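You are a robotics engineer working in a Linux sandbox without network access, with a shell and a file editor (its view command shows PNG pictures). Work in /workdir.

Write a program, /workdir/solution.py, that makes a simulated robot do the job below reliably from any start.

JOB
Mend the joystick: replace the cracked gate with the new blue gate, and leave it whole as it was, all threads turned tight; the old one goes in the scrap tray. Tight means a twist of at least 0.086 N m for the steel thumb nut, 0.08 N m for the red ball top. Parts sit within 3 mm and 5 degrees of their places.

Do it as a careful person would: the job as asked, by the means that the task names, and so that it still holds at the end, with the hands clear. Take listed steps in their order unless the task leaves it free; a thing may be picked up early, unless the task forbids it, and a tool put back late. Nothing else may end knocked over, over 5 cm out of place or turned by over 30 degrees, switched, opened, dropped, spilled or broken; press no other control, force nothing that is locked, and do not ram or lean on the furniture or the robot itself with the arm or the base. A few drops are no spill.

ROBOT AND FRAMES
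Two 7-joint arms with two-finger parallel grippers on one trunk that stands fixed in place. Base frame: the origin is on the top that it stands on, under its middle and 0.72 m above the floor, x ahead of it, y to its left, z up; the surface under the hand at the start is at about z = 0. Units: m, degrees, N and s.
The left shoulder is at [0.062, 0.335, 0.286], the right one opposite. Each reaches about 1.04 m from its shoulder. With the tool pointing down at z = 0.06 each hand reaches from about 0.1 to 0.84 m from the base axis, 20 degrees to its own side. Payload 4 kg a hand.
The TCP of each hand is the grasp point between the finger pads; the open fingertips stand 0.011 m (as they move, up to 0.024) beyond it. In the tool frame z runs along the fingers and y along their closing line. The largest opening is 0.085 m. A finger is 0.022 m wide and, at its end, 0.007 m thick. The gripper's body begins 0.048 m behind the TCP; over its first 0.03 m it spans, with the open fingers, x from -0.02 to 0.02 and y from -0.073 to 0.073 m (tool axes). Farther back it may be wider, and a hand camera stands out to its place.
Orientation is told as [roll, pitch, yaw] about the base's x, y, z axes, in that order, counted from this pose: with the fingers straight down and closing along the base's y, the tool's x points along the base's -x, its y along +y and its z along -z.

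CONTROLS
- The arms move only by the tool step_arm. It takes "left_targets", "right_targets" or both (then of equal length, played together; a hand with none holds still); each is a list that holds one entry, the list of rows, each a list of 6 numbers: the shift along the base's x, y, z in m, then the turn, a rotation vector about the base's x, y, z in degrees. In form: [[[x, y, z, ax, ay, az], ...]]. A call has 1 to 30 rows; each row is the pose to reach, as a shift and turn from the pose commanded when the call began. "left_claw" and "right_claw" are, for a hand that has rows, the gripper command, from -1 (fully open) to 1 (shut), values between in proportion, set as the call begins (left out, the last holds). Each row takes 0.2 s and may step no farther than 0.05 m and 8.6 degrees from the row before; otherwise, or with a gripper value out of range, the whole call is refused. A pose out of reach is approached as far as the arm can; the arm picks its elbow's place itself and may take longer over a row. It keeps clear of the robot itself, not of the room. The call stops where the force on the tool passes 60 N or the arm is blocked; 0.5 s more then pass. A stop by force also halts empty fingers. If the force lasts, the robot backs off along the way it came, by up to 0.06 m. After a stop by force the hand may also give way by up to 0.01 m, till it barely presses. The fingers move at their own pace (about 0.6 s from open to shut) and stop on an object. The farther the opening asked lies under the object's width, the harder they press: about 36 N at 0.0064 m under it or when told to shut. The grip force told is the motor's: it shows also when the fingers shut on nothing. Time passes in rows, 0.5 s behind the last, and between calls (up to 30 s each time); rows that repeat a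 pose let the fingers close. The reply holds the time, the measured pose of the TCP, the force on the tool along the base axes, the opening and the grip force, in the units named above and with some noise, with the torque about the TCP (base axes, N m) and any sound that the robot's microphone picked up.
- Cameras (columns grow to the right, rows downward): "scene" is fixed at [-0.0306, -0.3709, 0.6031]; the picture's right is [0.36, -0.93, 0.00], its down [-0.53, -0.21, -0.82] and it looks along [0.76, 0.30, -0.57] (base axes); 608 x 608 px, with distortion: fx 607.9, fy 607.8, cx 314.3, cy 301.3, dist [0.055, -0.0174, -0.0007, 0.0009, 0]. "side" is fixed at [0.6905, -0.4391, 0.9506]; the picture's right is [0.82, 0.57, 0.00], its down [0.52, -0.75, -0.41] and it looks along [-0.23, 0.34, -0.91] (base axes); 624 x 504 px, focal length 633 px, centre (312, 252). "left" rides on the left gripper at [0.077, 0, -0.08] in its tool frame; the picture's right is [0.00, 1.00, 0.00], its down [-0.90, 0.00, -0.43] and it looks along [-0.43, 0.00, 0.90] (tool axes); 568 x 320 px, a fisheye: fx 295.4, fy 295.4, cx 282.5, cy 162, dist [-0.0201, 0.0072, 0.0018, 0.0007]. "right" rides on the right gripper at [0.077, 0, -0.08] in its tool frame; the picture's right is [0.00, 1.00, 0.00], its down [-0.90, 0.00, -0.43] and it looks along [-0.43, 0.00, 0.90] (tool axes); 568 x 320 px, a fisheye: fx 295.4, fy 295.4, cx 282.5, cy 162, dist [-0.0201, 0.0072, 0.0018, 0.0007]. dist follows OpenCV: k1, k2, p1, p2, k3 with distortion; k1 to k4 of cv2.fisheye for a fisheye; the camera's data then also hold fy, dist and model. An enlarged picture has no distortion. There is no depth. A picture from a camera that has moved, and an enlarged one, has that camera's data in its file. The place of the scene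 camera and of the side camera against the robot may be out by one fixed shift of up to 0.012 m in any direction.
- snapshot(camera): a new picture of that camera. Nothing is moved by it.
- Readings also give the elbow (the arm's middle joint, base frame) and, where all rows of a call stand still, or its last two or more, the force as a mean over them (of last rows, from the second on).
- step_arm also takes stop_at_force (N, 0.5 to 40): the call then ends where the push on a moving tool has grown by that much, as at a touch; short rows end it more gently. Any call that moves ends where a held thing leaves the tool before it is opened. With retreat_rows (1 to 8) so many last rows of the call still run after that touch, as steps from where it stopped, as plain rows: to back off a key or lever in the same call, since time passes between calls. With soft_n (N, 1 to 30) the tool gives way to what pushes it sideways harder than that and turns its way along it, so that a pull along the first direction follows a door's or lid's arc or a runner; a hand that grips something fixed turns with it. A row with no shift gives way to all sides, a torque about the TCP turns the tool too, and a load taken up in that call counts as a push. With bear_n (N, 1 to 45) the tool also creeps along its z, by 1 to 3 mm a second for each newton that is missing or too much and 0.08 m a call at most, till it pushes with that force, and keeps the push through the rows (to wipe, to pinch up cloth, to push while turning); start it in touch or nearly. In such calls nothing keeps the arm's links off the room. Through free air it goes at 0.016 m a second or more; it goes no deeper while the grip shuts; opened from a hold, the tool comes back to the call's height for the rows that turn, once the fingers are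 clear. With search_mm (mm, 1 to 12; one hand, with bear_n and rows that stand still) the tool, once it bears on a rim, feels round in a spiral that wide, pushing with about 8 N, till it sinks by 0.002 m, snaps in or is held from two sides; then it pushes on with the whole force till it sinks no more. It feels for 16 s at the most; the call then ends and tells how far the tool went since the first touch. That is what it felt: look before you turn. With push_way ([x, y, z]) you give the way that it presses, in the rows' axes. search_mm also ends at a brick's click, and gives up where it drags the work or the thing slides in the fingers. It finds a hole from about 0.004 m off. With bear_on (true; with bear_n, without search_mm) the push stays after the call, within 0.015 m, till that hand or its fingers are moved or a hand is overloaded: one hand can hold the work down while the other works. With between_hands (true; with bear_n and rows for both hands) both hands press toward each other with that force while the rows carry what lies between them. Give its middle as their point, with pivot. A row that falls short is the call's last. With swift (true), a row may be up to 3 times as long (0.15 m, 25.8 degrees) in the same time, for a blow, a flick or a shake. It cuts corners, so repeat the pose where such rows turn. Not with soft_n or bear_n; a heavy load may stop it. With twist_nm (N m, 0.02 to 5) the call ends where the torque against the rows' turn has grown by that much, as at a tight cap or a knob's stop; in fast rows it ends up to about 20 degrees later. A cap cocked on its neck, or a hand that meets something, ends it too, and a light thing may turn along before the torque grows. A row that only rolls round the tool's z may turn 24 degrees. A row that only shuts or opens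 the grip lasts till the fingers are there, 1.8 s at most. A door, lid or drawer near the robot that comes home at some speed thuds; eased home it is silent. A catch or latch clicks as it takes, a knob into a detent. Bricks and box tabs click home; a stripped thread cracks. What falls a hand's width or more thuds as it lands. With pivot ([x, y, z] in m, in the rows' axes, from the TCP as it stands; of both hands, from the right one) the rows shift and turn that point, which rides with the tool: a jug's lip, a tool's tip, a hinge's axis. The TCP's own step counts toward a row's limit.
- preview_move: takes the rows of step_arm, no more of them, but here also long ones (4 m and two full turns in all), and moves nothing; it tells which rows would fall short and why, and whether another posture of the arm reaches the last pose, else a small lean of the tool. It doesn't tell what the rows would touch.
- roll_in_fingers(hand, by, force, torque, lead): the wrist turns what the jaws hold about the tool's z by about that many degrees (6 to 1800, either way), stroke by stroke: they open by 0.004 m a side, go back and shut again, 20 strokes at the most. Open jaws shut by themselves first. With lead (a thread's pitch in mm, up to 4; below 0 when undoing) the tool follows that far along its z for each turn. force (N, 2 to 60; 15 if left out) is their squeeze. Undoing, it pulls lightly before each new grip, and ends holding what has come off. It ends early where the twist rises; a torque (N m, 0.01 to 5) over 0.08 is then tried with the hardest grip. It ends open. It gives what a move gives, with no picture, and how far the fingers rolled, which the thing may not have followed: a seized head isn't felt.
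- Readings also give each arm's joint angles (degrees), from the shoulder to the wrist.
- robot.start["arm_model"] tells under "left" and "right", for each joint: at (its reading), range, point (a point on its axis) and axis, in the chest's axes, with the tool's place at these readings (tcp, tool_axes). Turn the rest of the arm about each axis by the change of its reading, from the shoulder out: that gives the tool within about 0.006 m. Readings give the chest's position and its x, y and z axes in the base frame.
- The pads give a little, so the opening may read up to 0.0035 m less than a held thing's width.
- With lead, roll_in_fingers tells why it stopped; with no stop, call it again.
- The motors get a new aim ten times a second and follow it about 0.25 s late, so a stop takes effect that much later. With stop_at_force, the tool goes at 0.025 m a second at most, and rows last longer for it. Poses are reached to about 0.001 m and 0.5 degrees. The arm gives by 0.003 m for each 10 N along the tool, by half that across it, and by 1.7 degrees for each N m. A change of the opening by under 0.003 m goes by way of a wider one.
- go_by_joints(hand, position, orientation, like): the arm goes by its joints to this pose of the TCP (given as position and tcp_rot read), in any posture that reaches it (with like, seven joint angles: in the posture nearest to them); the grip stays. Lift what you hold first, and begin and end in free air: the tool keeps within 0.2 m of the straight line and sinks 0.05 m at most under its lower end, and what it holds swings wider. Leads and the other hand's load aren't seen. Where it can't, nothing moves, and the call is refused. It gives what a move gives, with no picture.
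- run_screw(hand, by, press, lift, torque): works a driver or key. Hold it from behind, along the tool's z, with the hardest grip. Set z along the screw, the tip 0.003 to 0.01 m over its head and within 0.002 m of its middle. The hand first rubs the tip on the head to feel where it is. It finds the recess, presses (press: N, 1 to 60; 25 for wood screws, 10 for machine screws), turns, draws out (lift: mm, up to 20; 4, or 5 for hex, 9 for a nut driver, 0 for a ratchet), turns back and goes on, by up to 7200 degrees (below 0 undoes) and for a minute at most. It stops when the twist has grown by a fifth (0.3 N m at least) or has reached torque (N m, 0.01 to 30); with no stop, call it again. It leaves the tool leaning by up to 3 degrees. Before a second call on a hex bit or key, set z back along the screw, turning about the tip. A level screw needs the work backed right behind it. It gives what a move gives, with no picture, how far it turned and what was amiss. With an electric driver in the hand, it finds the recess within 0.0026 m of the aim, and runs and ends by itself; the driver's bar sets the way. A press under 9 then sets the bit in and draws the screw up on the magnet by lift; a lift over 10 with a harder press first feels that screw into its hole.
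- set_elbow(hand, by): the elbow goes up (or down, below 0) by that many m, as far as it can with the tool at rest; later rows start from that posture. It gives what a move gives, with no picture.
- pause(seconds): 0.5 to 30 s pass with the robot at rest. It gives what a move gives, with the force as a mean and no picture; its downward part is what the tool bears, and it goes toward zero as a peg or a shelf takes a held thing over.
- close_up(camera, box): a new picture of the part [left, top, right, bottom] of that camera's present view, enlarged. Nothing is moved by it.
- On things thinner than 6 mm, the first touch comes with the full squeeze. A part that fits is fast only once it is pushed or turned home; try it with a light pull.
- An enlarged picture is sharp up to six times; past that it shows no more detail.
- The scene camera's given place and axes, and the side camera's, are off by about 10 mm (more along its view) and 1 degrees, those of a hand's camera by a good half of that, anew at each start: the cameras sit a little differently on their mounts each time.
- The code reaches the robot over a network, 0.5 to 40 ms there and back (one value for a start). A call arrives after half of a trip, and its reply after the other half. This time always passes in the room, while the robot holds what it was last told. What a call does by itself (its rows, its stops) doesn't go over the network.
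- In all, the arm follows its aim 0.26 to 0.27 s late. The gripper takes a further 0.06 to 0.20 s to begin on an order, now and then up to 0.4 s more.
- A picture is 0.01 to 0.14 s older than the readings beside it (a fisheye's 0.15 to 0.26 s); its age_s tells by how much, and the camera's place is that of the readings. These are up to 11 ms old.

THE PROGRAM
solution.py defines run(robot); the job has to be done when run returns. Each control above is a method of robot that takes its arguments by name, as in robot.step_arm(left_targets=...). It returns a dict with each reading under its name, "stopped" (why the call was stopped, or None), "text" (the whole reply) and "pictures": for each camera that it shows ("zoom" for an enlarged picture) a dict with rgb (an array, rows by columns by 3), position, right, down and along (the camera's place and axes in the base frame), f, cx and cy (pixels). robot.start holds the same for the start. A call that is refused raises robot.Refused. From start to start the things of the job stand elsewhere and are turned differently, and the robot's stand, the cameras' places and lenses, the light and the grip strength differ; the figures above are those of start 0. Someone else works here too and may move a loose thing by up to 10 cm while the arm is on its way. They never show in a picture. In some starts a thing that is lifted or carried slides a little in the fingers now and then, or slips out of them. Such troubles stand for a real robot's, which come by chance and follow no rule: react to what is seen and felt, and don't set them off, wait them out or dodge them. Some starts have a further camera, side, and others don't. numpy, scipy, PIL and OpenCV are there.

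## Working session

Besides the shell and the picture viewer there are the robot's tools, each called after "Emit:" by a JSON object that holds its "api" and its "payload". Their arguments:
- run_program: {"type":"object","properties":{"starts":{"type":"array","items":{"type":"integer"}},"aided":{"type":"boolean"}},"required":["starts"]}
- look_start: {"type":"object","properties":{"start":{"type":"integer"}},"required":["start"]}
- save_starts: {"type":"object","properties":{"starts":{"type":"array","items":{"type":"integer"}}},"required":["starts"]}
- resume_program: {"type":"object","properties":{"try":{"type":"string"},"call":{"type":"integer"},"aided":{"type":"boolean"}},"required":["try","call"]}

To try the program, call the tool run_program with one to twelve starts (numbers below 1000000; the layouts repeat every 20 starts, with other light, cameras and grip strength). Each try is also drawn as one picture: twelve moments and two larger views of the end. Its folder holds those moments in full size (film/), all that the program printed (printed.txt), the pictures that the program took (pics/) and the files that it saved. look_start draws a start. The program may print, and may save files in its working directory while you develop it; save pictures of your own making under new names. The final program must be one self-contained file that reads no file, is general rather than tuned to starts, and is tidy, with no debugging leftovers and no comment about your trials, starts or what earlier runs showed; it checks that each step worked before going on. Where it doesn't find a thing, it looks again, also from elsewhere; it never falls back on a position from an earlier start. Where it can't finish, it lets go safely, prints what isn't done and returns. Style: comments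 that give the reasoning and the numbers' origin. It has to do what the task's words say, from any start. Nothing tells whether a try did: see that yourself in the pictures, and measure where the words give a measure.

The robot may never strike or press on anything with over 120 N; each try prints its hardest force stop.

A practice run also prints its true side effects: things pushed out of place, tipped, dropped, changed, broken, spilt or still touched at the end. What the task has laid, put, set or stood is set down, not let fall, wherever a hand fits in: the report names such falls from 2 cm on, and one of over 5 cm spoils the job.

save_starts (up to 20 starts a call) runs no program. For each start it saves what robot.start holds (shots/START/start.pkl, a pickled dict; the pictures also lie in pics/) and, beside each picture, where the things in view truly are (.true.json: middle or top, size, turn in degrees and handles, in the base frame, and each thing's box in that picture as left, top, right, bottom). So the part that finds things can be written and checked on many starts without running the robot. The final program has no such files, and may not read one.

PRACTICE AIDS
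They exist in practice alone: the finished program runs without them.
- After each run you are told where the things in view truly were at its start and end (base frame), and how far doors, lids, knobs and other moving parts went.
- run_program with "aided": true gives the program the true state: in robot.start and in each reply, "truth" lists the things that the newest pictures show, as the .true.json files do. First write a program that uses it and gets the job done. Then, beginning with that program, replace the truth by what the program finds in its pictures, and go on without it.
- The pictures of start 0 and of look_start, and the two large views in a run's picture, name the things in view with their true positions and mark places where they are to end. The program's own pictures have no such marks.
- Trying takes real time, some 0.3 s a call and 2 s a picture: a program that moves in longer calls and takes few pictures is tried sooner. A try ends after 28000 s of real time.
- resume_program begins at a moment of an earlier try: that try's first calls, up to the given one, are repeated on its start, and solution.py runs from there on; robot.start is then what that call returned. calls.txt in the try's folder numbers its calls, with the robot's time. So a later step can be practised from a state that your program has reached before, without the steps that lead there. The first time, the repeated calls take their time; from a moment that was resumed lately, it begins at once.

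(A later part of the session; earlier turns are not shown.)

```bash
cd /workdir && cat dev/fallen.py
```

```text
# --------------------------------------------------------------------------- fallen parts

def edge_weights(along):
    """For edges that run along these complex directions: what to multiply an edge field by to get
    their agreement with it. Each direction gets the same say, or any straight lines would fit."""
    doubled = -(along / abs(along)) ** 2
    first = np.atleast_2d(doubled)[0]
    weights = 1 / np.outer(first, first.conj()).real.clip(0).sum(axis=1)
    return doubled.conj() * weights / weights.sum()


def rough_poses(part, views, around):
    """Middles and attitudes that fit several views best, within 128 cells round a point.

    The views are laid onto one level plane after another; at the part's own height they agree."""
    cell, found = 0.001 if part.round else 0.002, []
    levels = np.array([grid(around, (63.5 * cell,) * 2, z, cell) for z in np.arange(0.008, 0.11, 4 * cell)])
    spectra = fft2(np.array([[edge_field(view.sample(points)) for view in views] for points in levels],
                            np.complex64))
    for rot in part.attitudes():
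        stamps = np.zeros(spectra.shape[1:], np.complex64)
        for view, stamp in zip(views, stamps):
            sight = unit(view.eye - [*around, 0.04])
            edges = map(rot.apply, part.showing_edges(rot.inv().apply(sight)))
            spots, along = ((v - np.outer(v[:, 2], sight / sight[2])) @ [1, 1j, 0] for v in edges)
            spots = np.round(spots / cell)
            # Of two attitudes that fit alike, the one that explains more edges is the likelier.
            np.add.at(stamp, (spots.imag.astype(int), spots.real.astype(int)),
                      edge_weights(along).conj() * len(spots) ** 0.3)
        scores = ifft2((spectra * fft2(stamps).conj()).sum(axis=1)).real
        for _ in range(3):
            level, row, column = np.unravel_index(scores.argmax(), scores.shape)
            found.append((scores[level, row, column], levels[level, row, column], rot))
            scores[:, max(row - 10, 0):row + 10, max(column - 10, 0):column + 10] = 0
    kept = []
    for _, middle, rot in sorted(found, key=lambda entry: -entry[0]):
        rivals = [other for at, other in kept if np.linalg.norm((at - middle)[:2]) < 0.012]
        if len(kept) < 20 and len(rivals) < 6 and all((r.inv() * rot).apply(up(1))[2] < 0.9 for r in rivals):
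            kept.append((middle, rot))
    return kept


def refine_pose(part, views, fields, middle, rot):
    """Improve a pose by the cross-entropy method: try 150 near it, and go on from the best 15.
    Returns its rank, its agreement with the views' edges (up to 1), its middle and its attitude."""
    spread = np.array([0.0012, 0.0012, 0.002, 8, 8, 8] if part.round else [0.002, 0.002, 0.004, 5, 5, 2])
    random, scatter = np.random.default_rng(0), np.diag(spread ** 2)
    for _ in range(12):
        trials = random.multivariate_normal(np.zeros(6), scatter, 150)
        turns = (Rot.from_rotvec(trials[:, 3:], degrees=True) * rot).inv().as_matrix()
        scores, count = 0, 0
        for view, field in zip(views, fields):
            points, ways = part.showing_edges(rot.inv().apply(unit(view.eye - middle)))
            pixels, ahead = (view.project(middle + trials[:, None, :3] + p @ turns)
                             for p in (points, points + 0.0001 * ways))
            seen = cv2.remap(field, pixels.astype(np.float32), None, cv2.INTER_LINEAR) @ [1, 1j]
            scores += (seen * edge_weights((ahead - pixels) @ [1, 1j])).real.sum(axis=1) / len(views)
            count += len(points)
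        best = trials[np.argsort(-scores)[:15]]
        scatter = 0.4 * scatter + 0.6 * best.T @ best / len(best)
        middle, rot = middle + best[:, :3].mean(axis=0), Rot.from_rotvec(best[:, 3:].mean(axis=0), degrees=True) * rot
    return scores.max() * count ** 0.3, scores.max(), middle, rot


def fallen_poses(part, views, around):
    """How the part may lie near a point, the likeliest first: (agreement, place, attitude) each."""
    fields = [edge_field(1.5 * cv2.GaussianBlur(view.rgb, (0, 0), 0.8)) for view in views]
    fields = [np.dstack([field.real, field.imag]).astype(np.float32) for field in fields]
    fits = [refine_pose(part, views, fields, *pose) for pose in rough_poses(part, views, around[:2])]
    poses = [(agreement, middle - rot.apply(part.middle), rot)
             for _, agreement, middle, rot in sorted(fits, key=lambda fit: -fit[0])]
    return [pose for pose in poses if any(part.has_its_colour(view, *pose[1:]) for view in views)]


def square_stances(part):
    """The hand's (yaw, lean, bank) at which it would stand to the part as it does to an upright
    one, each with the sine by which its closing line would still be out of square."""
    if not part.round:
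        return [(*angles_of(part.rot * attitude(turn)), 0) for turn in (-90, 90)]
    stances = []
    for yaw in part.yaw + np.arange(-180, 180, 7.5):
        x, y, z = attitude(-yaw).apply(part.rot.apply(up(1)))
        if abs(y) < 0.15 or isinstance(part, Ball):
            stances.append((yaw, np.degrees(np.arctan2(x, z)), 0, abs(y)))
    return stances


def pinches(part):
    """Ways to hold a part as it lies, the best first: (tcp, angles, tilt in the hand, width) each.

    A good one is deep, near the middle and little leaning. Above all it lets the hand stand the
    part upright, by leaning as much as the part is tilted in it."""
    ways = []
    for yaw, slant, bank, askew in square_stances(part):
        for lean in {np.clip(slant, *LEAN_RANGE), 0, *range(LEAN_RANGE[0], LEAN_RANGE[1], 10)}:
            tilt, angles = wrap(lean - slant), (yaw, lean, bank)
            left = abs(tilt - np.clip(tilt, *LEAN_RANGE))
            cost = 0.05 * max(left - 10, 0) + 0.01 * abs(lean) + 3 * askew + 0.001 * abs(wrap(yaw + 90))
            # From beyond its side, the sleeve's flange is in the way to its tube.
            width, _, low, high = max(part.solid) if abs(tilt) > 100 else part.solid[0]
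            waist = part.at + part.rot.apply(up(max((low + high) / 2, high - 0.009)))
            if part.round:
                holds = [(waist + attitude(*angles).apply(up(tip_length(width) - depth)), -150 * depth)
                         for depth in (0.009, 0.007, 0.005, 0.003)]
            else:
                corner = attitude(*angles).apply([-0.011 * np.sign(round(tilt)), 0, tip_length(width)])
                holds = [(part.at + part.rot.apply([0, shift, part.hold + less]) + corner,
                          30 * abs(shift) + 300 * less + 0.01 * abs(tilt))
                         for shift in (0, -0.015, 0.015, -0.03, 0.03) for less in (0, 0.0015) if not left]
            ways += [(cost + extra, tcp, angles, tilt, width) for tcp, extra in holds]
    return [way[1:] for way in sorted(ways, key=lambda way: way[0])]
```

```bash
cd /workdir && sed -n 1,420p dev/job.py
```

```text
# --------------------------------------------------------------------------- the job

# The middle and the half sizes of the part of the table that the right hand can work on.
WORK_AREA = np.array([0.62, -0.17]), (0.4, 0.28)

# The camera's place in the case's frame, its yaw against the case and its lean. Opposite yaws
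# part the mount's shift from the case's place, and different leans and heights part its turn.
CALIBRATION_VIEWS = [((0.06, 0.06, 0.35), -90, 0), ((0.05, 0, 0.26), -250, 20),
                     ((0.07, -0.04, 0.235), -270, 0), ((0.17, 0, 0.27), -180, 0),
                     ((0.04, 0.11, 0.22), -90, -15), ((0, 0.077, 0.24), -90, 0)]

# One reading of the twist has 0.025 N m of noise, so the mean of the three highest is used. From
# 0.15 on, that is beyond what noise adds to the 0.086 asked for; the goal leaves more to spare.
TWIST_PROOF, TWIST_GOAL = 0.15, 0.22


class Job:
    def __init__(self, robot):
        self.robot, self.arm = robot, Arm(robot, "right")
        self.mount, self.case = np.zeros(6), None
        self.board, self.tray = repair_board(), scrap_tray()
        self.ball, self.sleeve, self.cover = ball_top(), dust_sleeve(), gate_cover()
        self.nuts = [thumb_nut("first thumb nut", STUDS[0]), thumb_nut("second thumb nut", STUDS[1])]
        self.old_gate, self.new_gate = gate("cracked gate", yellowness), gate("blue gate", blueness)
        self.new_gate.on_stack = False
        self.parts = [self.ball, self.sleeve, *self.nuts, self.cover, self.old_gate, self.new_gate]
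        self.taken_spots = []  # places where something unknown was felt
        # What is held, and how: its origin in the hand's frame, its tilt and its skew.
        self.held, self.grasp = None, None
        self.doubts = []

    # ----------------------------------------------------------------------- getting about

    def rise(self):
        """Straight up to travel height; False if the hand or its load is held back."""
        arm = self.arm
        if arm.aim[2] > TRAVEL_Z - 0.01:
            return True
        # Over the stack a part is guided until it has left the shaft; elsewhere 2 cm get it free.
        guided = np.linalg.norm(arm.aim[:2] - self.case[:2]) < 0.025
        free = max(arm.aim[2] + 0.02, SHAFT_TOP_Z + 0.03 if guided and self.held else 0)
        return arm.feel_to([*arm.aim[:2], min(free, TRAVEL_Z)], 6) and arm.move([*arm.aim[:2], TRAVEL_Z])

    def travel(self, to, yaw, lean, width=None):
        """At travel height or above, to the place over this one."""
        if not self.rise():
            raise Unfinished("the hand is held back")
        self.arm.move([*to[:2], max(to[2], TRAVEL_Z)], wrist_yaw(yaw, to), lean, width)

    def place_camera(self, eye, yaw, lean):
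        self.travel(eye - tool_axes(attitude(yaw, lean)) @ CAMERA_AT, yaw, lean)

    # ----------------------------------------------------------------------- looking

    def look(self, box=None):
        """A picture is up to 0.26 s older than the pose that goes with it, so the hand rests first."""
        self.arm.wait()
        if self.arm.aim[2] > TRAVEL_Z - 0.01:
            self.arm.note_landing()
        if box is None:
            reply = self.robot.snapshot(camera="right")
        else:
            reply = self.robot.close_up(camera="right", box=box)
        keep(self, reply, box)  #DEV
        return View(reply["pictures"]["right" if box is None else "zoom"], self.mount)

    def surveys(self):
        """Pictures of the whole work area from several places, the first from high over its
        middle. With this lean the camera looks nearly straight down."""
        for eye in [(0.6, -0.12, 0.48), (0.5, -0.22, 0.34), (0.7, -0.22, 0.34), (0.58, -0.05, 0.34)]:
            self.place_camera(np.array(eye), -90, 20)
            yield self.look()

    def calibrate(self):
        """Find the case and the camera's true mount together, from views round the buttons. The
        mount is given to 6 mm or so, and the studs need less than one."""
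        self.arm.by_joints(np.array([0.6, -0.17, 0.38]), -90, 20)
        for overview in self.surveys():
            pose = spot_case(overview, *WORK_AREA)
            if pose is None:
                continue
            views = [overview]
            for eye, yaw, lean in CALIBRATION_VIEWS:
                self.place_camera(place(pose, eye), pose[2] + yaw, lean)
                views.append(self.look())
            middle = place(pose, BUTTONS.mean(axis=0))[:2]
            rough = [(view, spot_case(view, middle, (0.09, 0.09))) for view in views]
            sightings = [(view, see_buttons(view, guess, 0.005)) for view, guess in rough
                         if guess is not None]
            sightings = [(view, pairs) for view, pairs in sightings if len(pairs) >= 3]
            if len(sightings) < 5:
                continue
            pose, mount, _ = adjust(sightings, pose, self.mount, True)
            sightings = [(view, see_buttons(view, pose, 0.001) + see_stack(view, pose))
                         for view, _ in sightings]
            if min(len(pairs) for _, pairs in sightings) < 3:
                continue
            pose, mount, miss = adjust(sightings, pose, mount, True)
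            log("CAL", pose, mount, miss, [len(p) for _, p in sightings])  #DEV
            # Marks are found to 0.2 pixels; views that disagree by more saw the case move.
            if miss < 0.4:
                self.case, self.mount = pose, mount
                return
        raise Unfinished("the joystick was not found")

    def check_case(self, part):
        """Go over a part's seat and measure the case anew: it stands loose, and may have moved."""
        search = self.surveys()
        for _ in range(6):
            seat = place(self.case, part.seat)
            if self.held:
                self.carry(seat, self.case[2])
            else:
                self.travel(seat, self.case[2] - 90, 0, part.width + 0.01)
            view = self.look()
            pairs = see_buttons(view, self.case, 0.004)
            if len(pairs) >= 5:
                pose, _, miss = adjust([(view, pairs)], self.case, self.mount, False)
                log("CASE", np.round(pose * [1000, 1000, 1], 2), len(pairs), round(miss, 2))  #DEV
                if miss < 0.5:
                    self.case = pose
                    return
            pose = spot_case(view, self.case[:2], (0.28, 0.2))
            if pose is None or np.linalg.norm(pose[:2] - self.case[:2]) < 0.002:
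                pose = spot_case(next(search, view), *WORK_AREA)
            self.case = self.case if pose is None else pose
        raise Unfinished("the case was not found again")

    def housing(self):
        """The case's outline: 270 by 160 mm, with the shaft 68 mm behind its middle."""
        return Thing("case", (0.27, 0.16, CASE_Z)).lay(place(self.case, [0.068, 0, 0]), self.case[2])

    def floor(self, thing, point):
        """How high a thing rests if its middle is at this point."""
        if thing is self.board:
            return 0.0
        if isinstance(thing, Part):
            if np.linalg.norm((point - place(self.case, thing.seat))[:2]) < 0.006:
                return thing.drop_height
            x, y = np.abs(local(self.case, point))
            if x < 0.03 and y < 0.054:
                plates = (self.old_gate, self.new_gate, self.cover)
                return WELL_Z + sum(p.size[2] for p in plates if p.on_stack and p is not thing)
            if self.housing().distance(point) < 0:
                return WELL_Z if thing.round and x < 0.055 and y < 0.062 else CASE_Z
            if self.tray.at is not None and self.tray.distance(point) < 0:
                return self.tray.at[2] + TRAY_FLOOR_Z - BOARD_Z
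            # Two pairs of rails, 70 mm long, lie across the board's far end.
            x, y = local(self.board.pose, point)
            if not thing.round and abs(x - 0.215) < 0.04 and abs(y) < 0.1:
                return RAIL_Z
        return BOARD_Z if self.board.distance(point) < 0 else 0.0

    def sightings(self, thing, view, around, half, levels):
        """Places where the picture may show it, but for the one where its twin is known to lie."""
        twins = [nut.at if not nut.on_stack else place(self.case, nut.seat)
                 for nut in self.nuts if thing in self.nuts and nut is not thing]
        found = thing.search(view, around[:2], half, levels, lambda point: self.floor(thing, point))
        log("SEARCH", thing.name, [(round(s, 2), np.round(a * 1000, 1).tolist(), round(y, 1)) for s, a, y in found[:3]])  #DEV
        return [(share, at, yaw) for share, at, yaw in found
                if all(np.linalg.norm((at - twin)[:2]) > 0.012 for twin in twins)]

    def inspect(self, thing, point):
        """Look closely round a point; True if the thing is there, and its place is then noted."""
        for _ in range(2):
            # The leaflet stands behind the board's left edge, so there the camera faces away.
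            level = (-270 if local(self.board.pose, point)[1] > 0.1 else -90, 0)
            for yaw, lean in [level] + [(outward_yaw(point), lean) for lean in (15, 30, 45, 60)]:
                tcp = tcp_for_view(point, yaw, lean) + attitude(yaw).apply([0, 0.12 if self.held else 0, 0])
                if within_reach(tcp, yaw, lean):
                    break
            else:
                return False
            self.travel(tcp, yaw, lean)
            view = self.look(BESIDE_LOAD if self.held else MIDDLE)
            found = self.sightings(thing, view, point, (0.1, 0.1), [self.floor(thing, point)])
            if not found or found[0][0] < 0.7 * thing.needs:
                return False
            share, at, yaw = found[0]
            if share >= thing.needs and np.linalg.norm((at - point)[:2]) < 0.03:
                # Pictures don't tell a plate's ends apart, or how a round part is turned.
                thing.lay(at, thing.yaw + (0 if thing.round else wrap(yaw - thing.yaw, 180)))
                return True
            point = at
        return False

    def locate(self, thing):
        """Find it where it was last; else look over everything, and closely at each likely place."""
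        if thing.at is not None and self.inspect(thing, thing.at):
            return
        for view in self.surveys():
            for share, at, _ in self.sightings(thing, view, *WORK_AREA, (0.01, CASE_Z))[:3]:
                if share > 0.6 * thing.needs and self.inspect(thing, at):
                    return
        raise Unfinished(f"the {thing.name} was not found")

    def take_stock(self):
        """Find everything before anything is taken apart."""
        for view in self.surveys():
            found = self.sightings(self.board, view, self.case, (0.45, 0.32), [0.0])
            if found and found[0][0] >= self.board.needs:
                self.board.lay(*found[0][1:])
                break
        else:
            raise Unfinished("the board was not found")
        for thing in (self.tray, self.new_gate):
            found = self.sightings(thing, view, *WORK_AREA, [0.01])
            if found and found[0][0] >= thing.needs:
                thing.lay(*found[0][1:])
            else:
                self.locate(thing)

    # ----------------------------------------------------------------------- what is held

    def held_pose(self, grasp):
        turn = attitude(0, -grasp[3]) * attitude(90 + grasp[4])
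        return self.arm.position + self.arm.rot.apply(grasp[:3]), self.arm.rot * turn

    @property
    def held_at(self):
        return self.held_pose(self.grasp)[0]

    def measure_grasp(self, resting=False):
        """See how the part sits in the fingers; False if it isn't seen as it should be.

        One picture can't tell a shift along the fingers from one across them. While the part
        still rests, its height is known and the picture gives the other; later, gravity can only
        have drawn it down, or a push up."""
        view = self.look(FINGERS)
        if resting:
            way, shifts = attitude(self.arm.yaw).apply([1, 0, 0]), np.arange(-4, 4.1, 0.5)
            spread = [0.001, 0.0005, 2e-5, 0.1, 0.2]
        else:
            way, shifts = up(1), np.arange(-9, 5.1, 0.5)
            spread = [0.0001, 0.0002, 0.001, 0.3, 0.1]
        nudge = np.array([*self.arm.rot.inv().apply(way), 0, 0]) / 1000
        grasp, share = self.held.fit(view, self.held_pose, [self.grasp + s * nudge for s in shifts],
                                     spread, 0.001)
        log("GRASP", self.held.name, resting, np.round(self.grasp * [1e3, 1e3, 1e3, 1, 1], 2), np.round((grasp - self.grasp) * [1e3, 1e3, 1e3, 1, 1], 2), round(share, 2))  #DEV
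        # The fingers hide up to a third of the outline.
        if share >= 0.8 * self.held.needs:
            self.grasp = grasp
            return True
        return False

    def level_attitude(self, yaw):
        """The hand's yaw and lean that hold the part level and turned like this."""
        tilt, skew = self.grasp[3:]
        if self.held.round:
            return yaw - 90, tilt if abs(tilt) > 4 else 0.0
        return yaw - 90 - skew, tilt

    def carry(self, at, yaw):
        """Bring the part over a place; returns the TCP's position for putting it right there."""
        yaw, lean = self.level_attitude(yaw)
        tcp = at - attitude(yaw, lean).apply(self.grasp[:3])
        self.travel(tcp, yaw, lean)
        return tcp

    def clasp(self, part):
        """Shut the fingers, and check by their opening that the part is squarely between them."""
        self.arm.fingers(0)
        if not -0.003 < self.arm.opening - part.width < 0.0015:
            raise Unfinished(f"the fingers did not close on the {part.name}")
        self.held, self.arm.load = part, part.width

    def grip(self, part, yaw, lean):
        """Come down on the part where it is noted, with 5 mm of room at each finger, and hold it."""
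        arm = self.arm
        tcp = tcp_for_tips(part.at + up(part.hold), yaw, lean, part.width)
        self.travel(tcp, yaw, lean, part.width + 0.01)
        if arm.feel_to(tcp):
            arm.note_landing()
            if arm.position[2] - tcp[2] > 0.0008:
                arm.feel_to(arm.aim + up(0.002))
                arm.feel_to(tcp)
        elif arm.position[2] - tcp[2] > 0.002:
            raise Unfinished(f"the fingers met something over the {part.name}")
        else:
            arm.move(arm.aim + up(0.0015))  # the tips swing down as they shut
        self.clasp(part)
        x, _, z = arm.rot.inv().apply(part.at - arm.position)
        self.grasp = np.array([x, 0, z, lean, 0])

    def release(self):
        """Open by 4 mm a side, which still leaves the fingers room in the tray."""
        part, self.held = self.held, None
        if part:
            part.lay(self.held_at, self.arm.yaw + 90)
        self.arm.fingers(min(self.arm.opening + 0.009, FULL_OPENING))

    # ----------------------------------------------------------------------- laying things down

    def room(self, part, spots, yaw, more=()):
        """For each spot, the gap that the hand keeps from all else when it holds the part there."""
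        others = [self.housing(), self.tray, *self.taken_spots, *more]
        others += [other for other in self.parts if other not in (part, self.held) and not other.on_stack]
        across, along = finger_room(part) / 2
        outline = np.mgrid[-across:across:11j, -along:along:11j, 0:1].reshape(3, -1).T
        points = spots[:, None] + attitude(yaw).apply(outline)
        gaps = [other.distance(points).min(axis=1) for other in others
                if other.at[2] + other.size[2] > spots[0, 2] + 0.002]
        # The camera hangs as low as the shaft's top, and must keep off that and off the leaflet.
        camera = spots + attitude(yaw).apply([0, CAMERA_AT[0], 0])
        gaps += [np.linalg.norm(camera[:, :2] - self.case[:2], axis=1) - 0.03,
                 0.18 - local(self.board.pose, camera)[1]]
        return np.min(gaps, axis=0)

    def choose_spot(self, part, more=()):
        """A level, free place for the part: on the board, else on the table before it. The far
        end is left alone, since the hand swings there to fetch the blue gate."""
        plan = grid((-0.14, 0), (0.24, 0.15), BOARD_Z, 0.005).reshape(-1, 3)
        spots, options = place(self.board.pose, plan), []
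        for turn in (0, 180) if part.round else (0, 180, 90, 270):
            yaw = self.board.yaw + turn
            half = part.size[1::-1] / 2 if turn % 180 else part.size[:2] / 2
            margin = (self.board.size[:2] / 2 - half - np.abs(plan[:, :2])).min(axis=1)
            on_table = (plan[:, 0] + half[0] < -0.31) & (np.abs(plan[:, 1] + 0.04) < 0.05)
            gap = self.room(part, spots, yaw, more)
            gap = np.where(on_table, np.minimum(gap, 0.004), np.minimum(gap, margin + (0 if part.round else 0.005)))
            gap[~(on_table | (margin > 0)) | ~within_reach(spots + up(TRAVEL_Z), 0, 0)] = -1
            # Gaps over 2 cm are all as good; then short ways and little turning decide.
            score = (np.minimum(gap, 0.02) - 0.01 * np.linalg.norm(spots[:, :2] - self.case[:2], axis=1)
                     - 0.001 * (turn > 0))
            best = score.argmax()
            options.append((score[best], gap[best], spots[best] - up(BOARD_Z * on_table[best]), yaw))
        _, gap, spot, yaw = max(options, key=lambda option: option[0])
        log("SPOT", part.name, round(gap * 1000, 1), np.round(local(self.board.pose, spot), 3), yaw - self.board.yaw)  #DEV
        if gap < 0.002:
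            raise Unfinished(f"there is no free place for the {part.name}")
        return spot, yaw

    def set_down(self, spot, yaw):
        """Lower the part until it touches, and let go. It may hang some millimetres low in the
        fingers; a touch that comes earlier than that is on something else."""
        tcp = self.carry(spot, yaw)
        if not self.arm.feel_to(tcp + up(0.009)):
            raise Unfinished("something is in the way")
        if self.arm.feel_to(tcp - up(0.009), force=3, step=0.002):
            raise Unfinished("there is nothing to stand it on")
        part = self.held
        log("PUT", part.name, np.round(self.held_at * 1000, 1))  #DEV
        self.release()
        part.at[2] = spot[2]

    def park(self, part):
        more = []
        if self.cover.on_stack:
            # The cover comes last and needs the most room, so its place is kept free.
            more = [Thing("kept", (*finger_room(self.cover), 0.01)).lay(*self.choose_spot(self.cover))]
        spot, yaw = self.choose_spot(part, more)
        try:
            self.set_down(spot, yaw)
        except Unfinished:
            if self.arm.load:
                self.taken_spots.append(Thing("unknown", (*finger_room(part), 0.05)).lay(spot, yaw))
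            raise

    def scrap(self, part):
        self.locate(self.tray)
        spot = self.tray.at + up(TRAY_FLOOR_Z - BOARD_Z)
        # The tray fits the gate either way round; the camera goes on the side with more room.
        yaw = min(self.tray.yaw, self.tray.yaw + 180, key=lambda yaw: max(
            0.15, local(self.board.pose, spot + attitude(yaw).apply([0, CAMERA_AT[0], 0]))[1]))
        self.set_down(spot, yaw)
        self.check_scrapped()

    def check_scrapped(self):
        self.locate(self.tray)
        self.locate(self.old_gate)
        if self.tray.distance(self.old_gate.at) > -0.025:
            raise Unfinished("the cracked gate is not in the tray")

    # ----------------------------------------------------------------------- picking things up

    def ways_to_grip(self, part):
        """The hand's yaw and lean for each reachable grip, the best first. Beyond its upright
        reach the hand leans outwards, and then by enough to keep its body off the case."""
        ways = []
        for turn in range(0, 360, 30 if part.round else 180):
            yaw = part.yaw + turn - 90
            tips = part.at + up(part.hold)
            leans = [lean for lean in (0, *range(25, 51))
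                     if all(within_reach(tcp_for_tips(tips, yaw, lean, part.width) * [1, 1, 0] + up(z), yaw, lean)
                            for z in (tips[2] + 0.02, TRAVEL_Z))]
            if leans:
                room = min(self.room(part, part.at[None], yaw + 90)[0], 0.01)
                ways.append((room - 0.001 * leans[0] - 1e-5 * abs(wrap(turn)), yaw, leans[0]))
        return [way[1:] for way in sorted(ways, reverse=True)]

    def swivel(self, part):
        """Turn a far plate towards the shoulder, since a leaning hand only grips it lengthwise.

        Squeezing it askew would wedge it. So the fingers stay open and straddle it like a
        spanner, 38 degrees askew: the most at which they still pass its 54 mm with 3 mm to spare."""
        arm = self.arm
        askew = wrap(part.yaw - 90 - outward_yaw(part.at) - 20, 180) + 20
        yaw = outward_yaw(part.at) + askew - np.sign(askew) * 38
        # Turned further than this it would drop between its rails.
        turn = -np.sign(askew) * np.clip(abs(askew) - 25, 10, 45)

        def tcp(share, lean, width):
            # The fingers' corners dip 5 mm down its sides. It is also drawn 8 mm off the case.
            behind = attitude(yaw + share * turn).apply([0.003, 0, 0])
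            away = attitude(self.case[2]).apply([0.008 * share, 0, 0])
            return tcp_for_tips(part.at + behind + away + up(0.005), yaw + share * turn, lean, width)

        leans = [lean for lean in range(30, 56) if within_reach(tcp(0, lean, FULL_OPENING), yaw, lean)]
        if not leans:
            raise Unfinished(f"the {part.name} is out of reach")
        lean = leans[0]
        log("SWIVEL", askew, yaw, turn, lean)  #DEV
        self.travel(tcp(0, lean, FULL_OPENING), yaw, lean, FULL_OPENING)
        if not arm.feel_to(tcp(0, lean, FULL_OPENING)):
            raise Unfinished(f"the fingers met something over the {part.name}")
        arm.move(tcp(0, lean, 0.077), width=0.077, rest=1, stop_at_force=10)
        for share in (1 / 3, 2 / 3, 1):
            if not arm.move(tcp(share, lean, 0.077), yaw + share * turn, lean, step=0.0008, stop_at_force=10):
                break
        arm.fingers(FULL_OPENING)
```

```bash
cd /workdir && sed -n '421,$p' dev/job.py
```

```text
    def take(self, part):
        """Get the part into the hand, from the stack or from wherever it lies."""
        log("== take", part.name)  #DEV
        if not part.on_stack:
            self.locate(part)
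            part.on_stack = np.linalg.norm((part.at - place(self.case, part.seat))[:2]) < 0.004
        if part.on_stack:
            self.check_case(part)
            part.lay(place(self.case, part.seat), self.case[2])
            if part.pitch:
                self.unscrew(part)
            else:
                self.grip(part, part.yaw - 90, 0)
                self.measure_grasp(resting=True)
        else:
            for _ in range(2):
                if not part.round and not self.ways_to_grip(part):
                    self.swivel(part)
                    self.locate(part)
            if not self.ways_to_grip(part):
                raise Unfinished(f"the {part.name} is out of reach")
            self.grip(part, *self.ways_to_grip(part)[0])
            self.measure_grasp(resting=True)
        part.on_stack = False
        if not self.rise():
            raise Unfinished(f"the {part.name} does not come free")

    # ----------------------------------------------------------------------- threads

    def stroke_ends(self, part):
        """The yaws between which the wrist can turn there: the clockwise end first."""
        middle = outward_yaw(place(self.case, part.seat))
        return middle - 160, middle + 160

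    def regrip(self, part, turns_out, yaw):
        """Let go of a part that is so many turns off its seat, turn back, and hold it again."""
        at = place(self.case, part.seat) + up(part.pitch * np.clip(turns_out, 0, THREAD_TURNS))
        self.held = None
        self.arm.move(at + up(part.hold + tip_length(part.width)), width=part.width + 0.009, rest=2)
        self.arm.note_landing()
        self.arm.roll(self.arm.yaw - yaw)
        self.clasp(part)
        self.grasp[:3] = 0, 0, at[2] - self.arm.position[2]

    def is_held_by_thread(self):
        """A light pull; the arm gives 1.2 mm before it feels 4 N."""
        return not self.arm.feel_to(self.arm.aim + up(0.006), step=0.001)

    def unscrew(self, part):
        begin, end = self.stroke_ends(part)
        self.travel(part.at, self.arm.yaw, 0)
        self.arm.roll(self.arm.yaw - begin)
        self.grip(part, self.arm.yaw, 0)
        turns = 0.0
        for _ in range(THREAD_TURNS + 5):
            turns -= self.arm.roll(self.arm.yaw - end) / 360
            if not self.is_held_by_thread() and self.arm.feel_to(self.arm.aim + up(0.012), 6):
                log("UNSCREWED", round(turns, 2))  #DEV
                self.grasp[2] += part.pitch * 0.5
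                return
            self.regrip(part, turns, begin)
        raise Unfinished(f"the {part.name} does not come off its thread")

    def tighten(self, part):
        """Turn on in small steps, and return the twist that the part withstood. It is read right
        after each step, while the hand still turns; at rest it ebbs away.

        The ball runs up against a hard stop, so it goes by single degrees. The nut's twist grows
        over some 35 degrees, and a weak grip cams over its corners, one every 45 degrees."""
        step, count = (1.0, 30) if part is self.ball else (3.0, 45)
        twists = []
        for _ in range(count):
            self.arm.roll(step)
            twists.append(self.arm.read("ft_torque")[2])
            twist = np.mean(sorted(twists)[-3:])
            if twist >= TWIST_GOAL or twists[-1] >= 1.5 * TWIST_GOAL:
                break
        return twist

    def screw_home(self, part):
        arm = self.arm
        end, begin = self.stroke_ends(part)
        turns = arm.roll(arm.yaw - end, bear_n=3, twist_nm=0.07) / 360
        if not self.is_held_by_thread():
            raise Unfinished(f"the {part.name} did not catch its thread")
        part.on_stack, twists = True, []
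        for _ in range(THREAD_TURNS + 6):
            self.regrip(part, THREAD_TURNS - turns, begin)
            # A fast stroke ends 20 degrees late, which is too late for the ball's hard stop.
            pace = 8 if part is self.ball and turns > THREAD_TURNS - 2 else 23
            turns += arm.roll(arm.yaw - end, pace, twist_nm=0.07) / 360
            if arm.reply["stopped"]:
                self.regrip(part, THREAD_TURNS - turns, begin)
                twists.append(self.tighten(part))
                log("TIGHT", part.name, round(turns, 2), twists)  #DEV
                if twists[-1] >= TWIST_PROOF or len(twists) == 4:
                    break
        if not (self.measure_grasp() and abs(self.held_at[2] - part.seat[2]) < 0.002):
            raise Unfinished(f"the {part.name} did not run down to its seat")
        log("HOME", part.name, np.round(self.held_at * 1000, 1))  #DEV
        if max(twists, default=0) < TWIST_PROOF:
            self.doubts.append(f"the {part.name} was not felt to be tight")

    # ----------------------------------------------------------------------- putting together

    def settle(self, goal, yaw):
        """Bring the part within 0.35 mm of the line through the goal, and within 0.4 degrees.

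        Each move lands with a scatter of its own, but the readings are exact and a creep keeps
        the line. So the hand bobs by 2 mm until a landing is good."""
        arm = self.arm
        yaw, lean = self.level_attitude(yaw)
        for attempt in range(16):
            askew = not self.held.round and abs(wrap(arm.read("tcp_rot")[2] - yaw)) > 0.4
            if askew:
                arm.aim_rot = arm.rot
            elif np.linalg.norm((self.held_at - goal)[:2]) < 0.00035:
                break
            tcp = goal - arm.rot.apply(self.grasp[:3]) + up(0.002 * (attempt % 2 == 0))
            arm.move(tcp, *((wrist_yaw(yaw, tcp), lean) if askew else ()), rest=2)
            arm.note_landing()
        log("SETTLED", attempt, np.round((self.held_at - goal) * 1000, 2))  #DEV

    def slide_on(self, part):
        """Creep down with 3 N until the part is as low as it goes. Where it sticks on a tip or a
        shoulder, feel round in a spiral of 2 mm, lightly enough to leave the case standing."""
        arm, spirals = self.arm, 0
        press = dict(bear_n=3, push_way=[0, 0, -1])
        while True:
            before = self.held_at[2]
            # With 3 N it creeps about 1 mm a row.
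            arm.play(np.zeros((int(np.clip((before - part.drop_height) * 1000 + 3, 5, 30)), 6)), **press)
            log("CREEP", round(self.held_at[2] * 1000, 1))  #DEV
            if self.held_at[2] < part.drop_height + 0.001:
                return
            if before - self.held_at[2] > 0.001:
                continue
            # It may be home after all, having slid down in the fingers.
            if self.measure_grasp() and self.held_at[2] < part.drop_height + 0.0012:
                return
            if spirals == 3:
                raise Unfinished(f"the {part.name} does not slide on")
            spirals += 1
            steps = np.arange(1, 29)
            path = 0.0022 * np.minimum(steps / 22, 1) * np.exp(1j * (0.7 * steps + 2 * spirals))
            arm.play([[p.real, p.imag, 0, 0, 0, 0] for p in (*path, 0j, 0j)], **press)

    def fit(self, part):
        """Put the held part in its place on the stack, and screw it tight if it has a thread."""
        log("== fit", part.name)  #DEV
        if part.pitch and self.level_attitude(0)[1]:
            raise Unfinished(f"the {part.name} is not held upright")
        self.check_case(part)
        if not self.measure_grasp():
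            raise Unfinished(f"the {part.name} sits askew in the fingers")
        goal = place(self.case, [*part.seat[:2], part.entry + 0.006])
        if not self.arm.feel_to(self.carry(goal, self.case[2])):
            raise Unfinished(f"the {part.name} met something over its place")
        self.arm.note_landing()
        self.settle(goal, self.case[2])
        self.slide_on(part)
        # Only round its studs or its shaft can a part be this low and still in line.
        if np.linalg.norm((self.held_at - goal)[:2]) > 0.003 or self.held_at[2] < part.seat[2] - 0.004:
            raise Unfinished(f"the {part.name} went beside its place")
        if part.pitch:
            self.screw_home(part)
        self.release()
        part.on_stack = True

    # ----------------------------------------------------------------------- the whole of it

    def get_clear(self):
        """After a failed step, go up: with the part if it comes freely, else without it."""
        try:
            if self.held and self.arm.load and self.rise():
                return
        except Unfinished:
            pass
        self.release()
        self.rise()

    def bring(self, part, deliver):
        """Take a part and deliver it. After a failure, start afresh from wherever it then is."""
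        for attempts_left in range(4, -1, -1):
            try:
                if self.held is not part:
                    self.take(part)
                return deliver(part)
            except Unfinished as trouble:
                log("!! TROUBLE", part.name, trouble)  #DEV
                print("trouble", round(self.arm.reply["t"]), part.name, trouble)  #DEV
                if not attempts_left:
                    raise
                self.get_clear()
                if self.held and deliver == self.fit:
                    # Set down and gripped anew, it sits squarely again.
                    self.bring(part, self.park)

    def mend(self, done):
        self.calibrate()
        self.take_stock()
        steps = [(part, self.park) for part in (self.ball, self.sleeve, *self.nuts, self.cover)]
        steps += [(self.old_gate, self.scrap)]
        # Last down is first up, so no part lies in the way of the fingers for another.
        steps += [(part, self.fit) for part in
                  (self.new_gate, self.cover, *self.nuts[::-1], self.sleeve, self.ball)]
        for part, deliver in steps:
            self.bring(part, deliver)
            done.append(part)
        self.check_case(self.ball)  #DEV
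        self.look(MIDDLE)  #DEV

    def withdraw(self):
        """Set down whatever is still held, and leave the hand high over the work."""
        self.get_clear()
        if self.held:
            self.bring(self.held, self.park)
        next(self.surveys())


def run(robot):
    job, done = Job(robot), []
    try:
        # The left hand starts over the leaflet, where the right one's wrist would meet it.
        left = Arm(robot, "left")
        left.move([*left.aim[:2], 0.4])
        left.move([0.36, 0.3, 0.42])
        job.mend(done)
    except (Unfinished, robot.Refused) as trouble:
        print("Not finished:", trouble)
    job.withdraw()
    print(len(done), job.doubts)
```

```bash
cd /workdir && cat dev/v2/head.py dev/v2/arm.py dev/v2/see.py dev/v2/things.py dev/v2/job.py | grep -v '#DEV$' > solution.py && python3 -m pyflakes solution.py; grep -n 'log(\|keep(\|trace(\|open(' solution.py; wc solution.py; cat dev/off.py dev/lg.sh dev/e4.py dev/t13.py; ls runs | tail -30
```

```text
 1274  7465 61787 solution.py
import pickle,glob,sys,time
for _f in ('head','arm','see','things','fallen','job'): exec(open(f'/workdir/dev/{_f}.py').read())
def load(f):
    f=f[:-4] if f.endswith(('.png','.pkl')) else f
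    p=pickle.load(open(f+'.pkl','rb')); p['rgb']=cv2.imread(f+'.png')[...,::-1].copy(); p['name']=f; return p
def TT(p,n): return [t for t in p['truth'] if t['name']==n]
np.set_printoptions(suppress=True,linewidth=200)
def log(*a): pass
#!/bin/sh
# lg.sh log pattern before after [nth]
n=$(grep -n "$2" $1 | sed -n "${5:-1}p" | cut -d: -f1)
sed -n "$((n-$3)),$((n+$4))p" $1 | sed -E "s/-> \[([^]]*)\]/[\1]/; s/np.float64//g; s/ g=[0-9.]+ j7=[-0-9.]+//; s/'push_way': \[0, 0, -1\]//; s/'stop_at_force'/sf/; s/ Tz=[-0-9.]+//; s/\(right hand\)//; s/; the commanded pose is now the measured one//" | cut -c1-${W:-190}


# ---- experiment: deliberate drops
_NAMES={'ball':'red ball top','dust':'white dust sleeve','first':'steel thumb nut','second':'steel thumb nut','gate':'clear gate cover','cracked':'cracked gate','blue':'blue gate'}
def _drop(job,part,rng):
    arm=job.arm; seat=place(job.case,part.seat)
    if part is job.new_gate: way=unit(job.new_start-seat); d=rng.uniform(0.008,0.24)
    elif part is job.old_gate: way=unit(job.tray.at-seat); d=rng.uniform(0.008,0.15)
    else:
        way=attitude(job.case[2]+rng.uniform(90,290)).apply([1,0,0]); d=rng.uniform(0.004,0.09 if part.round else 0.13)
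    at=seat+way*d; job.carry(at,job.case[2]+(0 if part.round else rng.uniform(-300,300)*d))
    h=job.held_at; job.release(); arm.wait(); arm.wait()
    ts=[t for t in job.robot.snapshot(camera='right')['truth'] if t['name']==_NAMES[part.name.split()[0]]]
    t=min(ts,key=lambda t:np.linalg.norm((np.array(t['centre'])-h)[:2])) if ts else None
    log('DROP',part.name,'from',np.round(local(job.case,h)*1000),'to',*(( np.round(local(job.case,np.array(t['centre']))*1000),'z',t['centre'][2],'yaw',round(wrap(t['yaw']-job.case[2])),'tilt',t['tilt'],'pic',_n[0]+1) if t else ('unseen',)))
    if t:
        c=np.array(t['centre'])
        for yaw,lean in ((-90,0),(-180,15)):
            job.travel(tcp_for_view(c,yaw,lean),yaw,lean); job.look(MIDDLE)
def run(robot):
    job=Job(robot); left=Arm(robot,'left'); left.move([*left.aim[:2],0.4]); left.move([0.36,0.3,0.42])
    job.calibrate(); job.take_stock(); job.new_start=job.new_gate.at.copy(); rng=np.random.default_rng(int(abs(job.mount[0])*1e9))
    for part in job.parts:
        for k in range(4 if part.round else 5):
            try:
                for left_ in (1,0):
                    try: job.take(part); break
                    except Unfinished as e:
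                        log('!! TROUBLE',part.name,e); job.get_clear()
                        if not left_: raise
                log('GOT',part.name)
                if k: job.park(part); 
                if k==(3 if part.round else 4): break
                if k: job.take(part)
                _drop(job,part,rng)
            except (Unfinished,robot.Refused) as e:
                log('LOST',part.name,e)
                try: job.get_clear()
                except Exception: pass
                if job.held: job.release()
                part.on_stack=False
                break
exec(open('dev/off.py').read()); exec(open('dev/fallen.py').read())
D=pickle.load(open('dev/drops.pkl','rb'))
N={'ball':'red ball top','dust':'white dust sleeve','first':'steel thumb nut','second':'steel thumb nut','gate':'clear gate cover','cracked':'cracked gate','blue':'blue gate'}
def mk(k):
    if k=='ball': return ball_top()
    if k=='dust':
        p=dust_sleeve(); p.solid=[(0.032,0.032,0,0.003),(0.015,0.015,0.003,0.028)]; p.bores=[(circle(0.005)[::3],z) for z in (0,0.028)]
    elif k in('first','second'):
        p=thumb_nut('nut',STUDS[0]); p.solid=[(0.013,0.013,0,0.003),(0.0189,0.0189,0.003,0.012)]; p.bores=[(circle(BORE_RADIUS)[::4],z) for z in (0,0.012)]
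    else:
        p=gate_cover() if k=='gate' else gate(k,None); p.solid=[(*(p.size[:2]-0.0004),0,p.size[2])]; p.bores=[(e[0][::3],z) for e in p.edges[1:] for z in (0,p.size[2])]
    return p
ims=[]
for i,(name,tilt,*fs) in enumerate(D):
    k=name.split()[0]
    if sys.argv[1]!=('b' if k=='ball' else 'r' if k in('dust','first','second') else 'p'): continue
    P=[load(f) for f in fs]; views=[View(p,p['mount']) for p in P]; part=mk(k); v=views[0]
    c=min((np.array(t['centre']) for t in TT(P[0],N[k])),key=lambda c:np.linalg.norm(v.project(c)-284))
    t0=time.time(); cs=fallen_candidates(part,views,c[:2]+[0.01,-0.015],20); t1=time.time()
    res=[]
    for sc,m,r in cs:
        for fl in (0,):
            res.append((*fit_fallen(part,views,m,r*Rot.from_euler('x',fl,degrees=True)),sc))
    tw=[np.array(t['centre']) for t in TT(P[0],N[k]) if np.linalg.norm(t['centre']-c)>0.005]
    res=[r for r in res if all(np.linalg.norm((r[1]-t)[:2])>0.012 for t in tw)]
    res.sort(key=lambda r:-r[0]*r[3]**OPT['pw'])
    print(i,k,tilt,'%.1f %.1f'%(t1-t0,time.time()-t1),'|'.join(f" {s:.2f} ({sc:.1f} n{n:.0f} {sh:.2f}) z{m[2]*1000:.1f} e{np.linalg.norm(m-c)*1000:.1f} t{np.degrees(np.arccos(r.apply(up(1))[2])):.0f} " for s,m,r,n,sh,sc in res[:4]))
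    s,m,r,*_=res[0]
    for v in views:
        im=cv2.resize(v.picture['rgb'][...,::-1],None,fx=2,fy=2); px=drawn(v,m,r,*showing_edges(part,r.inv().apply(v.eye-m)))[1]
        for q in px: cv2.circle(im,tuple(np.round(q*2+0.5).astype(int)),2 if part.round else 4,(0,255,0),-1)
        R=150 if part.round else 420; im=cv2.resize(im[568-R:568+R,568-R:568+R],(200,200),interpolation=cv2.INTER_AREA); cv2.putText(im,str(i),(3,14),0,0.5,(0,255,255),1); ims.append(im)
ims+=[ims[0]*0]*(-len(ims)%8); cv2.imwrite('/tmp/m.png',np.vstack([np.hstack(ims[i:i+8]) for i in range(0,len(ims),8)]))
012_start48
012_start49
013_start62
013_start66
013_start72
013_start77
014_start100
014_start102
014_start109
014_start114
015_start123
015_start125
015_start126
015_start127
015_start128
015_start131
015_start132
015_start133
015_start134
015_start136
015_start138
015_start139
016_start140
016_start141
016_start143
016_start144
016_start145
016_start147
016_start151
016_start153
python3.13: No module named pyflakes
```

Emit:
{"api": "run_program", "payload": {"starts": [160,161,162,163], "aided": false}}

```text
start 160: the program ran to its end; ended at 1188 s after 596 calls; force stops 0; side effects: none; picture: runs/017_start160/film.png
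truly, at the start (base frame, m): joystick case middle [0.663, -0.158, 0.05], turned 1.0 degrees; blue gate middle [0.864, -0.127, 0.02], turned 5.0 degrees; clear gate cover middle [0.595, -0.16, 0.05], turned 1.0 degrees; white dust sleeve middle [0.595, -0.16, 0.067], turned 1.0 degrees; steel thumb nut middle [0.595, -0.2, 0.059], turned 1.0 degrees; steel thumb nut middle [0.594, -0.12, 0.059], turned 1.0 degrees; red ball top middle [0.595, -0.16, 0.099], turned 1.0 degrees; cracked gate middle [0.595, -0.16, 0.042], turned 1.0 degrees; scrap top [0.427, -0.185, 0.011], turned 5.0 degrees; leaflet middle [0.57, 0.162, 0.133], turned -13.0 degrees; scrap tray middle [0.427, -0.185, 0.02], turned 5.0 degrees; orange t-shirt middle [0.181, 0.008, 0.028]
truly, at the end (base frame, m): joystick case middle [0.663, -0.159, 0.05], turned 1.0 degrees; blue gate middle [0.596, -0.16, 0.042], turned 1.0 degrees; clear gate cover middle [0.596, -0.16, 0.05], turned 1.0 degrees; white dust sleeve middle [0.596, -0.16, 0.067], turned 1.0 degrees; steel thumb nut middle [0.596, -0.2, 0.059], turned -21.0 degrees; steel thumb nut middle [0.594, -0.12, 0.059], turned -16.0 degrees; red ball top middle [0.595, -0.16, 0.099], turned -7.0 degrees; cracked gate middle [0.429, -0.185, 0.016], turned 5.0 degrees; scrap top [0.429, -0.185, 0.011], turned 5.0 degrees; joystick repair board middle [0.656, -0.206, 0.008], turned 5.0 degrees; scrap tray middle [0.429, -0.185, 0.02], turned 5.0 degrees; leaflet middle [0.57, 0.162, 0.133], turned -13.0 degrees
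12 []

start 161: the program ran to its end; ended at 1141 s after 533 calls; force stops 0; side effects: none; picture: runs/017_start161/film.png
truly, at the start (base frame, m): joystick case middle [0.643, -0.163, 0.05], turned 13.0 degrees; blue gate middle [0.833, -0.11, 0.02], turned 6.0 degrees; clear gate cover middle [0.577, -0.179, 0.05], turned 13.0 degrees; white dust sleeve middle [0.577, -0.179, 0.067], turned 13.0 degrees; steel thumb nut middle [0.586, -0.218, 0.059], turned 13.0 degrees; steel thumb nut middle [0.568, -0.14, 0.059], turned 13.0 degrees; red ball top middle [0.577, -0.179, 0.099], turned 13.0 degrees; cracked gate middle [0.577, -0.179, 0.042], turned 13.0 degrees; scrap top [0.397, -0.173, 0.011], turned 6.0 degrees; scrap tray middle [0.397, -0.173, 0.02], turned 6.0 degrees; leaflet middle [0.721, 0.129, 0.133], turned -3.0 degrees; joystick repair board middle [0.625, -0.19, 0.008], turned 6.0 degrees; orange t-shirt middle [0.181, 0.008, 0.028]
truly, at the end (base frame, m): joystick case middle [0.642, -0.164, 0.05], turned 13.0 degrees; blue gate middle [0.576, -0.179, 0.042], turned 13.0 degrees; clear gate cover middle [0.576, -0.179, 0.05], turned 13.0 degrees; white dust sleeve middle [0.576, -0.178, 0.067], turned 13.0 degrees; steel thumb nut middle [0.585, -0.218, 0.059], turned -7.0 degrees; steel thumb nut middle [0.567, -0.14, 0.059], turned -8.0 degrees; red ball top middle [0.576, -0.179, 0.099], turned 19.0 degrees; cracked gate middle [0.398, -0.172, 0.016], turned 6.0 degrees; scrap top [0.398, -0.173, 0.011], turned 6.0 degrees; joystick repair board middle [0.626, -0.191, 0.008], turned 6.0 degrees; scrap tray middle [0.398, -0.173, 0.02], turned 6.0 degrees; leaflet middle [0.721, 0.129, 0.133], turned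 -3.0 degrees
12 []

start 162: the program ran to its end; ended at 1217 s after 566 calls; force stops 0; side effects: none; picture: runs/017_start162/film.png
truly, at the start (base frame, m): joystick case middle [0.677, -0.193, 0.05], turned -2.0 degrees; blue gate middle [0.911, -0.137, 0.02], turned 1.0 degrees; clear gate cover middle [0.609, -0.191, 0.05], turned -2.0 degrees; white dust sleeve middle [0.609, -0.191, 0.067], turned -2.0 degrees; steel thumb nut middle [0.608, -0.231, 0.059], turned -2.0 degrees; steel thumb nut middle [0.611, -0.151, 0.059], turned -2.0 degrees; red ball top middle [0.609, -0.191, 0.099], turned -2.0 degrees; cracked gate middle [0.609, -0.191, 0.042], turned -2.0 degrees; scrap top [0.471, -0.164, 0.011], turned 1.0 degrees; leaflet middle [0.691, 0.152, 0.133], turned 15.0 degrees; scrap tray middle [0.471, -0.164, 0.02], turned 1.0 degrees; orange t-shirt middle [0.231, 0.008, 0.028]
truly, at the end (base frame, m): joystick case middle [0.677, -0.194, 0.05], turned -2.0 degrees; blue gate middle [0.609, -0.191, 0.042], turned -2.0 degrees; clear gate cover middle [0.609, -0.19, 0.05], turned -2.0 degrees; white dust sleeve middle [0.609, -0.191, 0.067], turned -2.0 degrees; steel thumb nut middle [0.607, -0.231, 0.059], turned -64.0 degrees; steel thumb nut middle [0.61, -0.151, 0.059], turned -19.0 degrees; red ball top middle [0.609, -0.191, 0.099], turned -9.0 degrees; cracked gate middle [0.472, -0.164, 0.016], turned 1.0 degrees; scrap top [0.472, -0.165, 0.011], turned 1.0 degrees; scrap tray middle [0.472, -0.165, 0.02], turned 1.0 degrees; joystick repair board middle [0.697, -0.201, 0.008], turned 1.0 degrees; leaflet middle [0.691, 0.152, 0.133], turned 15.0 degrees
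12 []

start 163: the program ran to its end; ended at 1141 s after 548 calls; force stops 0; side effects: none; picture: runs/017_start163/film.png
truly, at the start (base frame, m): joystick case middle [0.629, -0.241, 0.05], turned 5.0 degrees; blue gate middle [0.846, -0.145, 0.02], turned 0.0 degrees; clear gate cover middle [0.561, -0.247, 0.05], turned 5.0 degrees; white dust sleeve middle [0.561, -0.247, 0.067], turned 5.0 degrees; steel thumb nut middle [0.565, -0.287, 0.059], turned 5.0 degrees; steel thumb nut middle [0.557, -0.207, 0.059], turned 5.0 degrees; red ball top middle [0.561, -0.247, 0.099], turned 5.0 degrees; cracked gate middle [0.561, -0.247, 0.042], turned 5.0 degrees; scrap top [0.406, -0.167, 0.011], turned 0.0 degrees; leaflet middle [0.525, 0.145, 0.133], turned 3.0 degrees; scrap tray middle [0.406, -0.167, 0.02], turned 0.0 degrees; joystick repair board middle [0.631, -0.206, 0.008], turned 0.0 degrees; orange t-shirt middle [0.181, 0.008, 0.028]
truly, at the end (base frame, m): joystick case middle [0.628, -0.241, 0.05], turned 5.0 degrees; blue gate middle [0.56, -0.247, 0.042], turned 5.0 degrees; clear gate cover middle [0.561, -0.246, 0.05], turned 5.0 degrees; white dust sleeve middle [0.56, -0.246, 0.067], turned 5.0 degrees; steel thumb nut middle [0.563, -0.286, 0.059], turned -17.0 degrees; steel thumb nut middle [0.557, -0.207, 0.059], turned -14.0 degrees; red ball top middle [0.56, -0.247, 0.099], turned 11.0 degrees; cracked gate middle [0.406, -0.166, 0.016], turned 0.0 degrees; scrap top [0.406, -0.168, 0.011], turned 0.0 degrees; joystick repair board middle [0.631, -0.206, 0.008], turned 0.0 degrees; leaflet middle [0.525, 0.145, 0.133], turned 3.0 degrees; scrap tray middle [0.406, -0.168, 0.02], turned 0.0 degrees
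12 []
```

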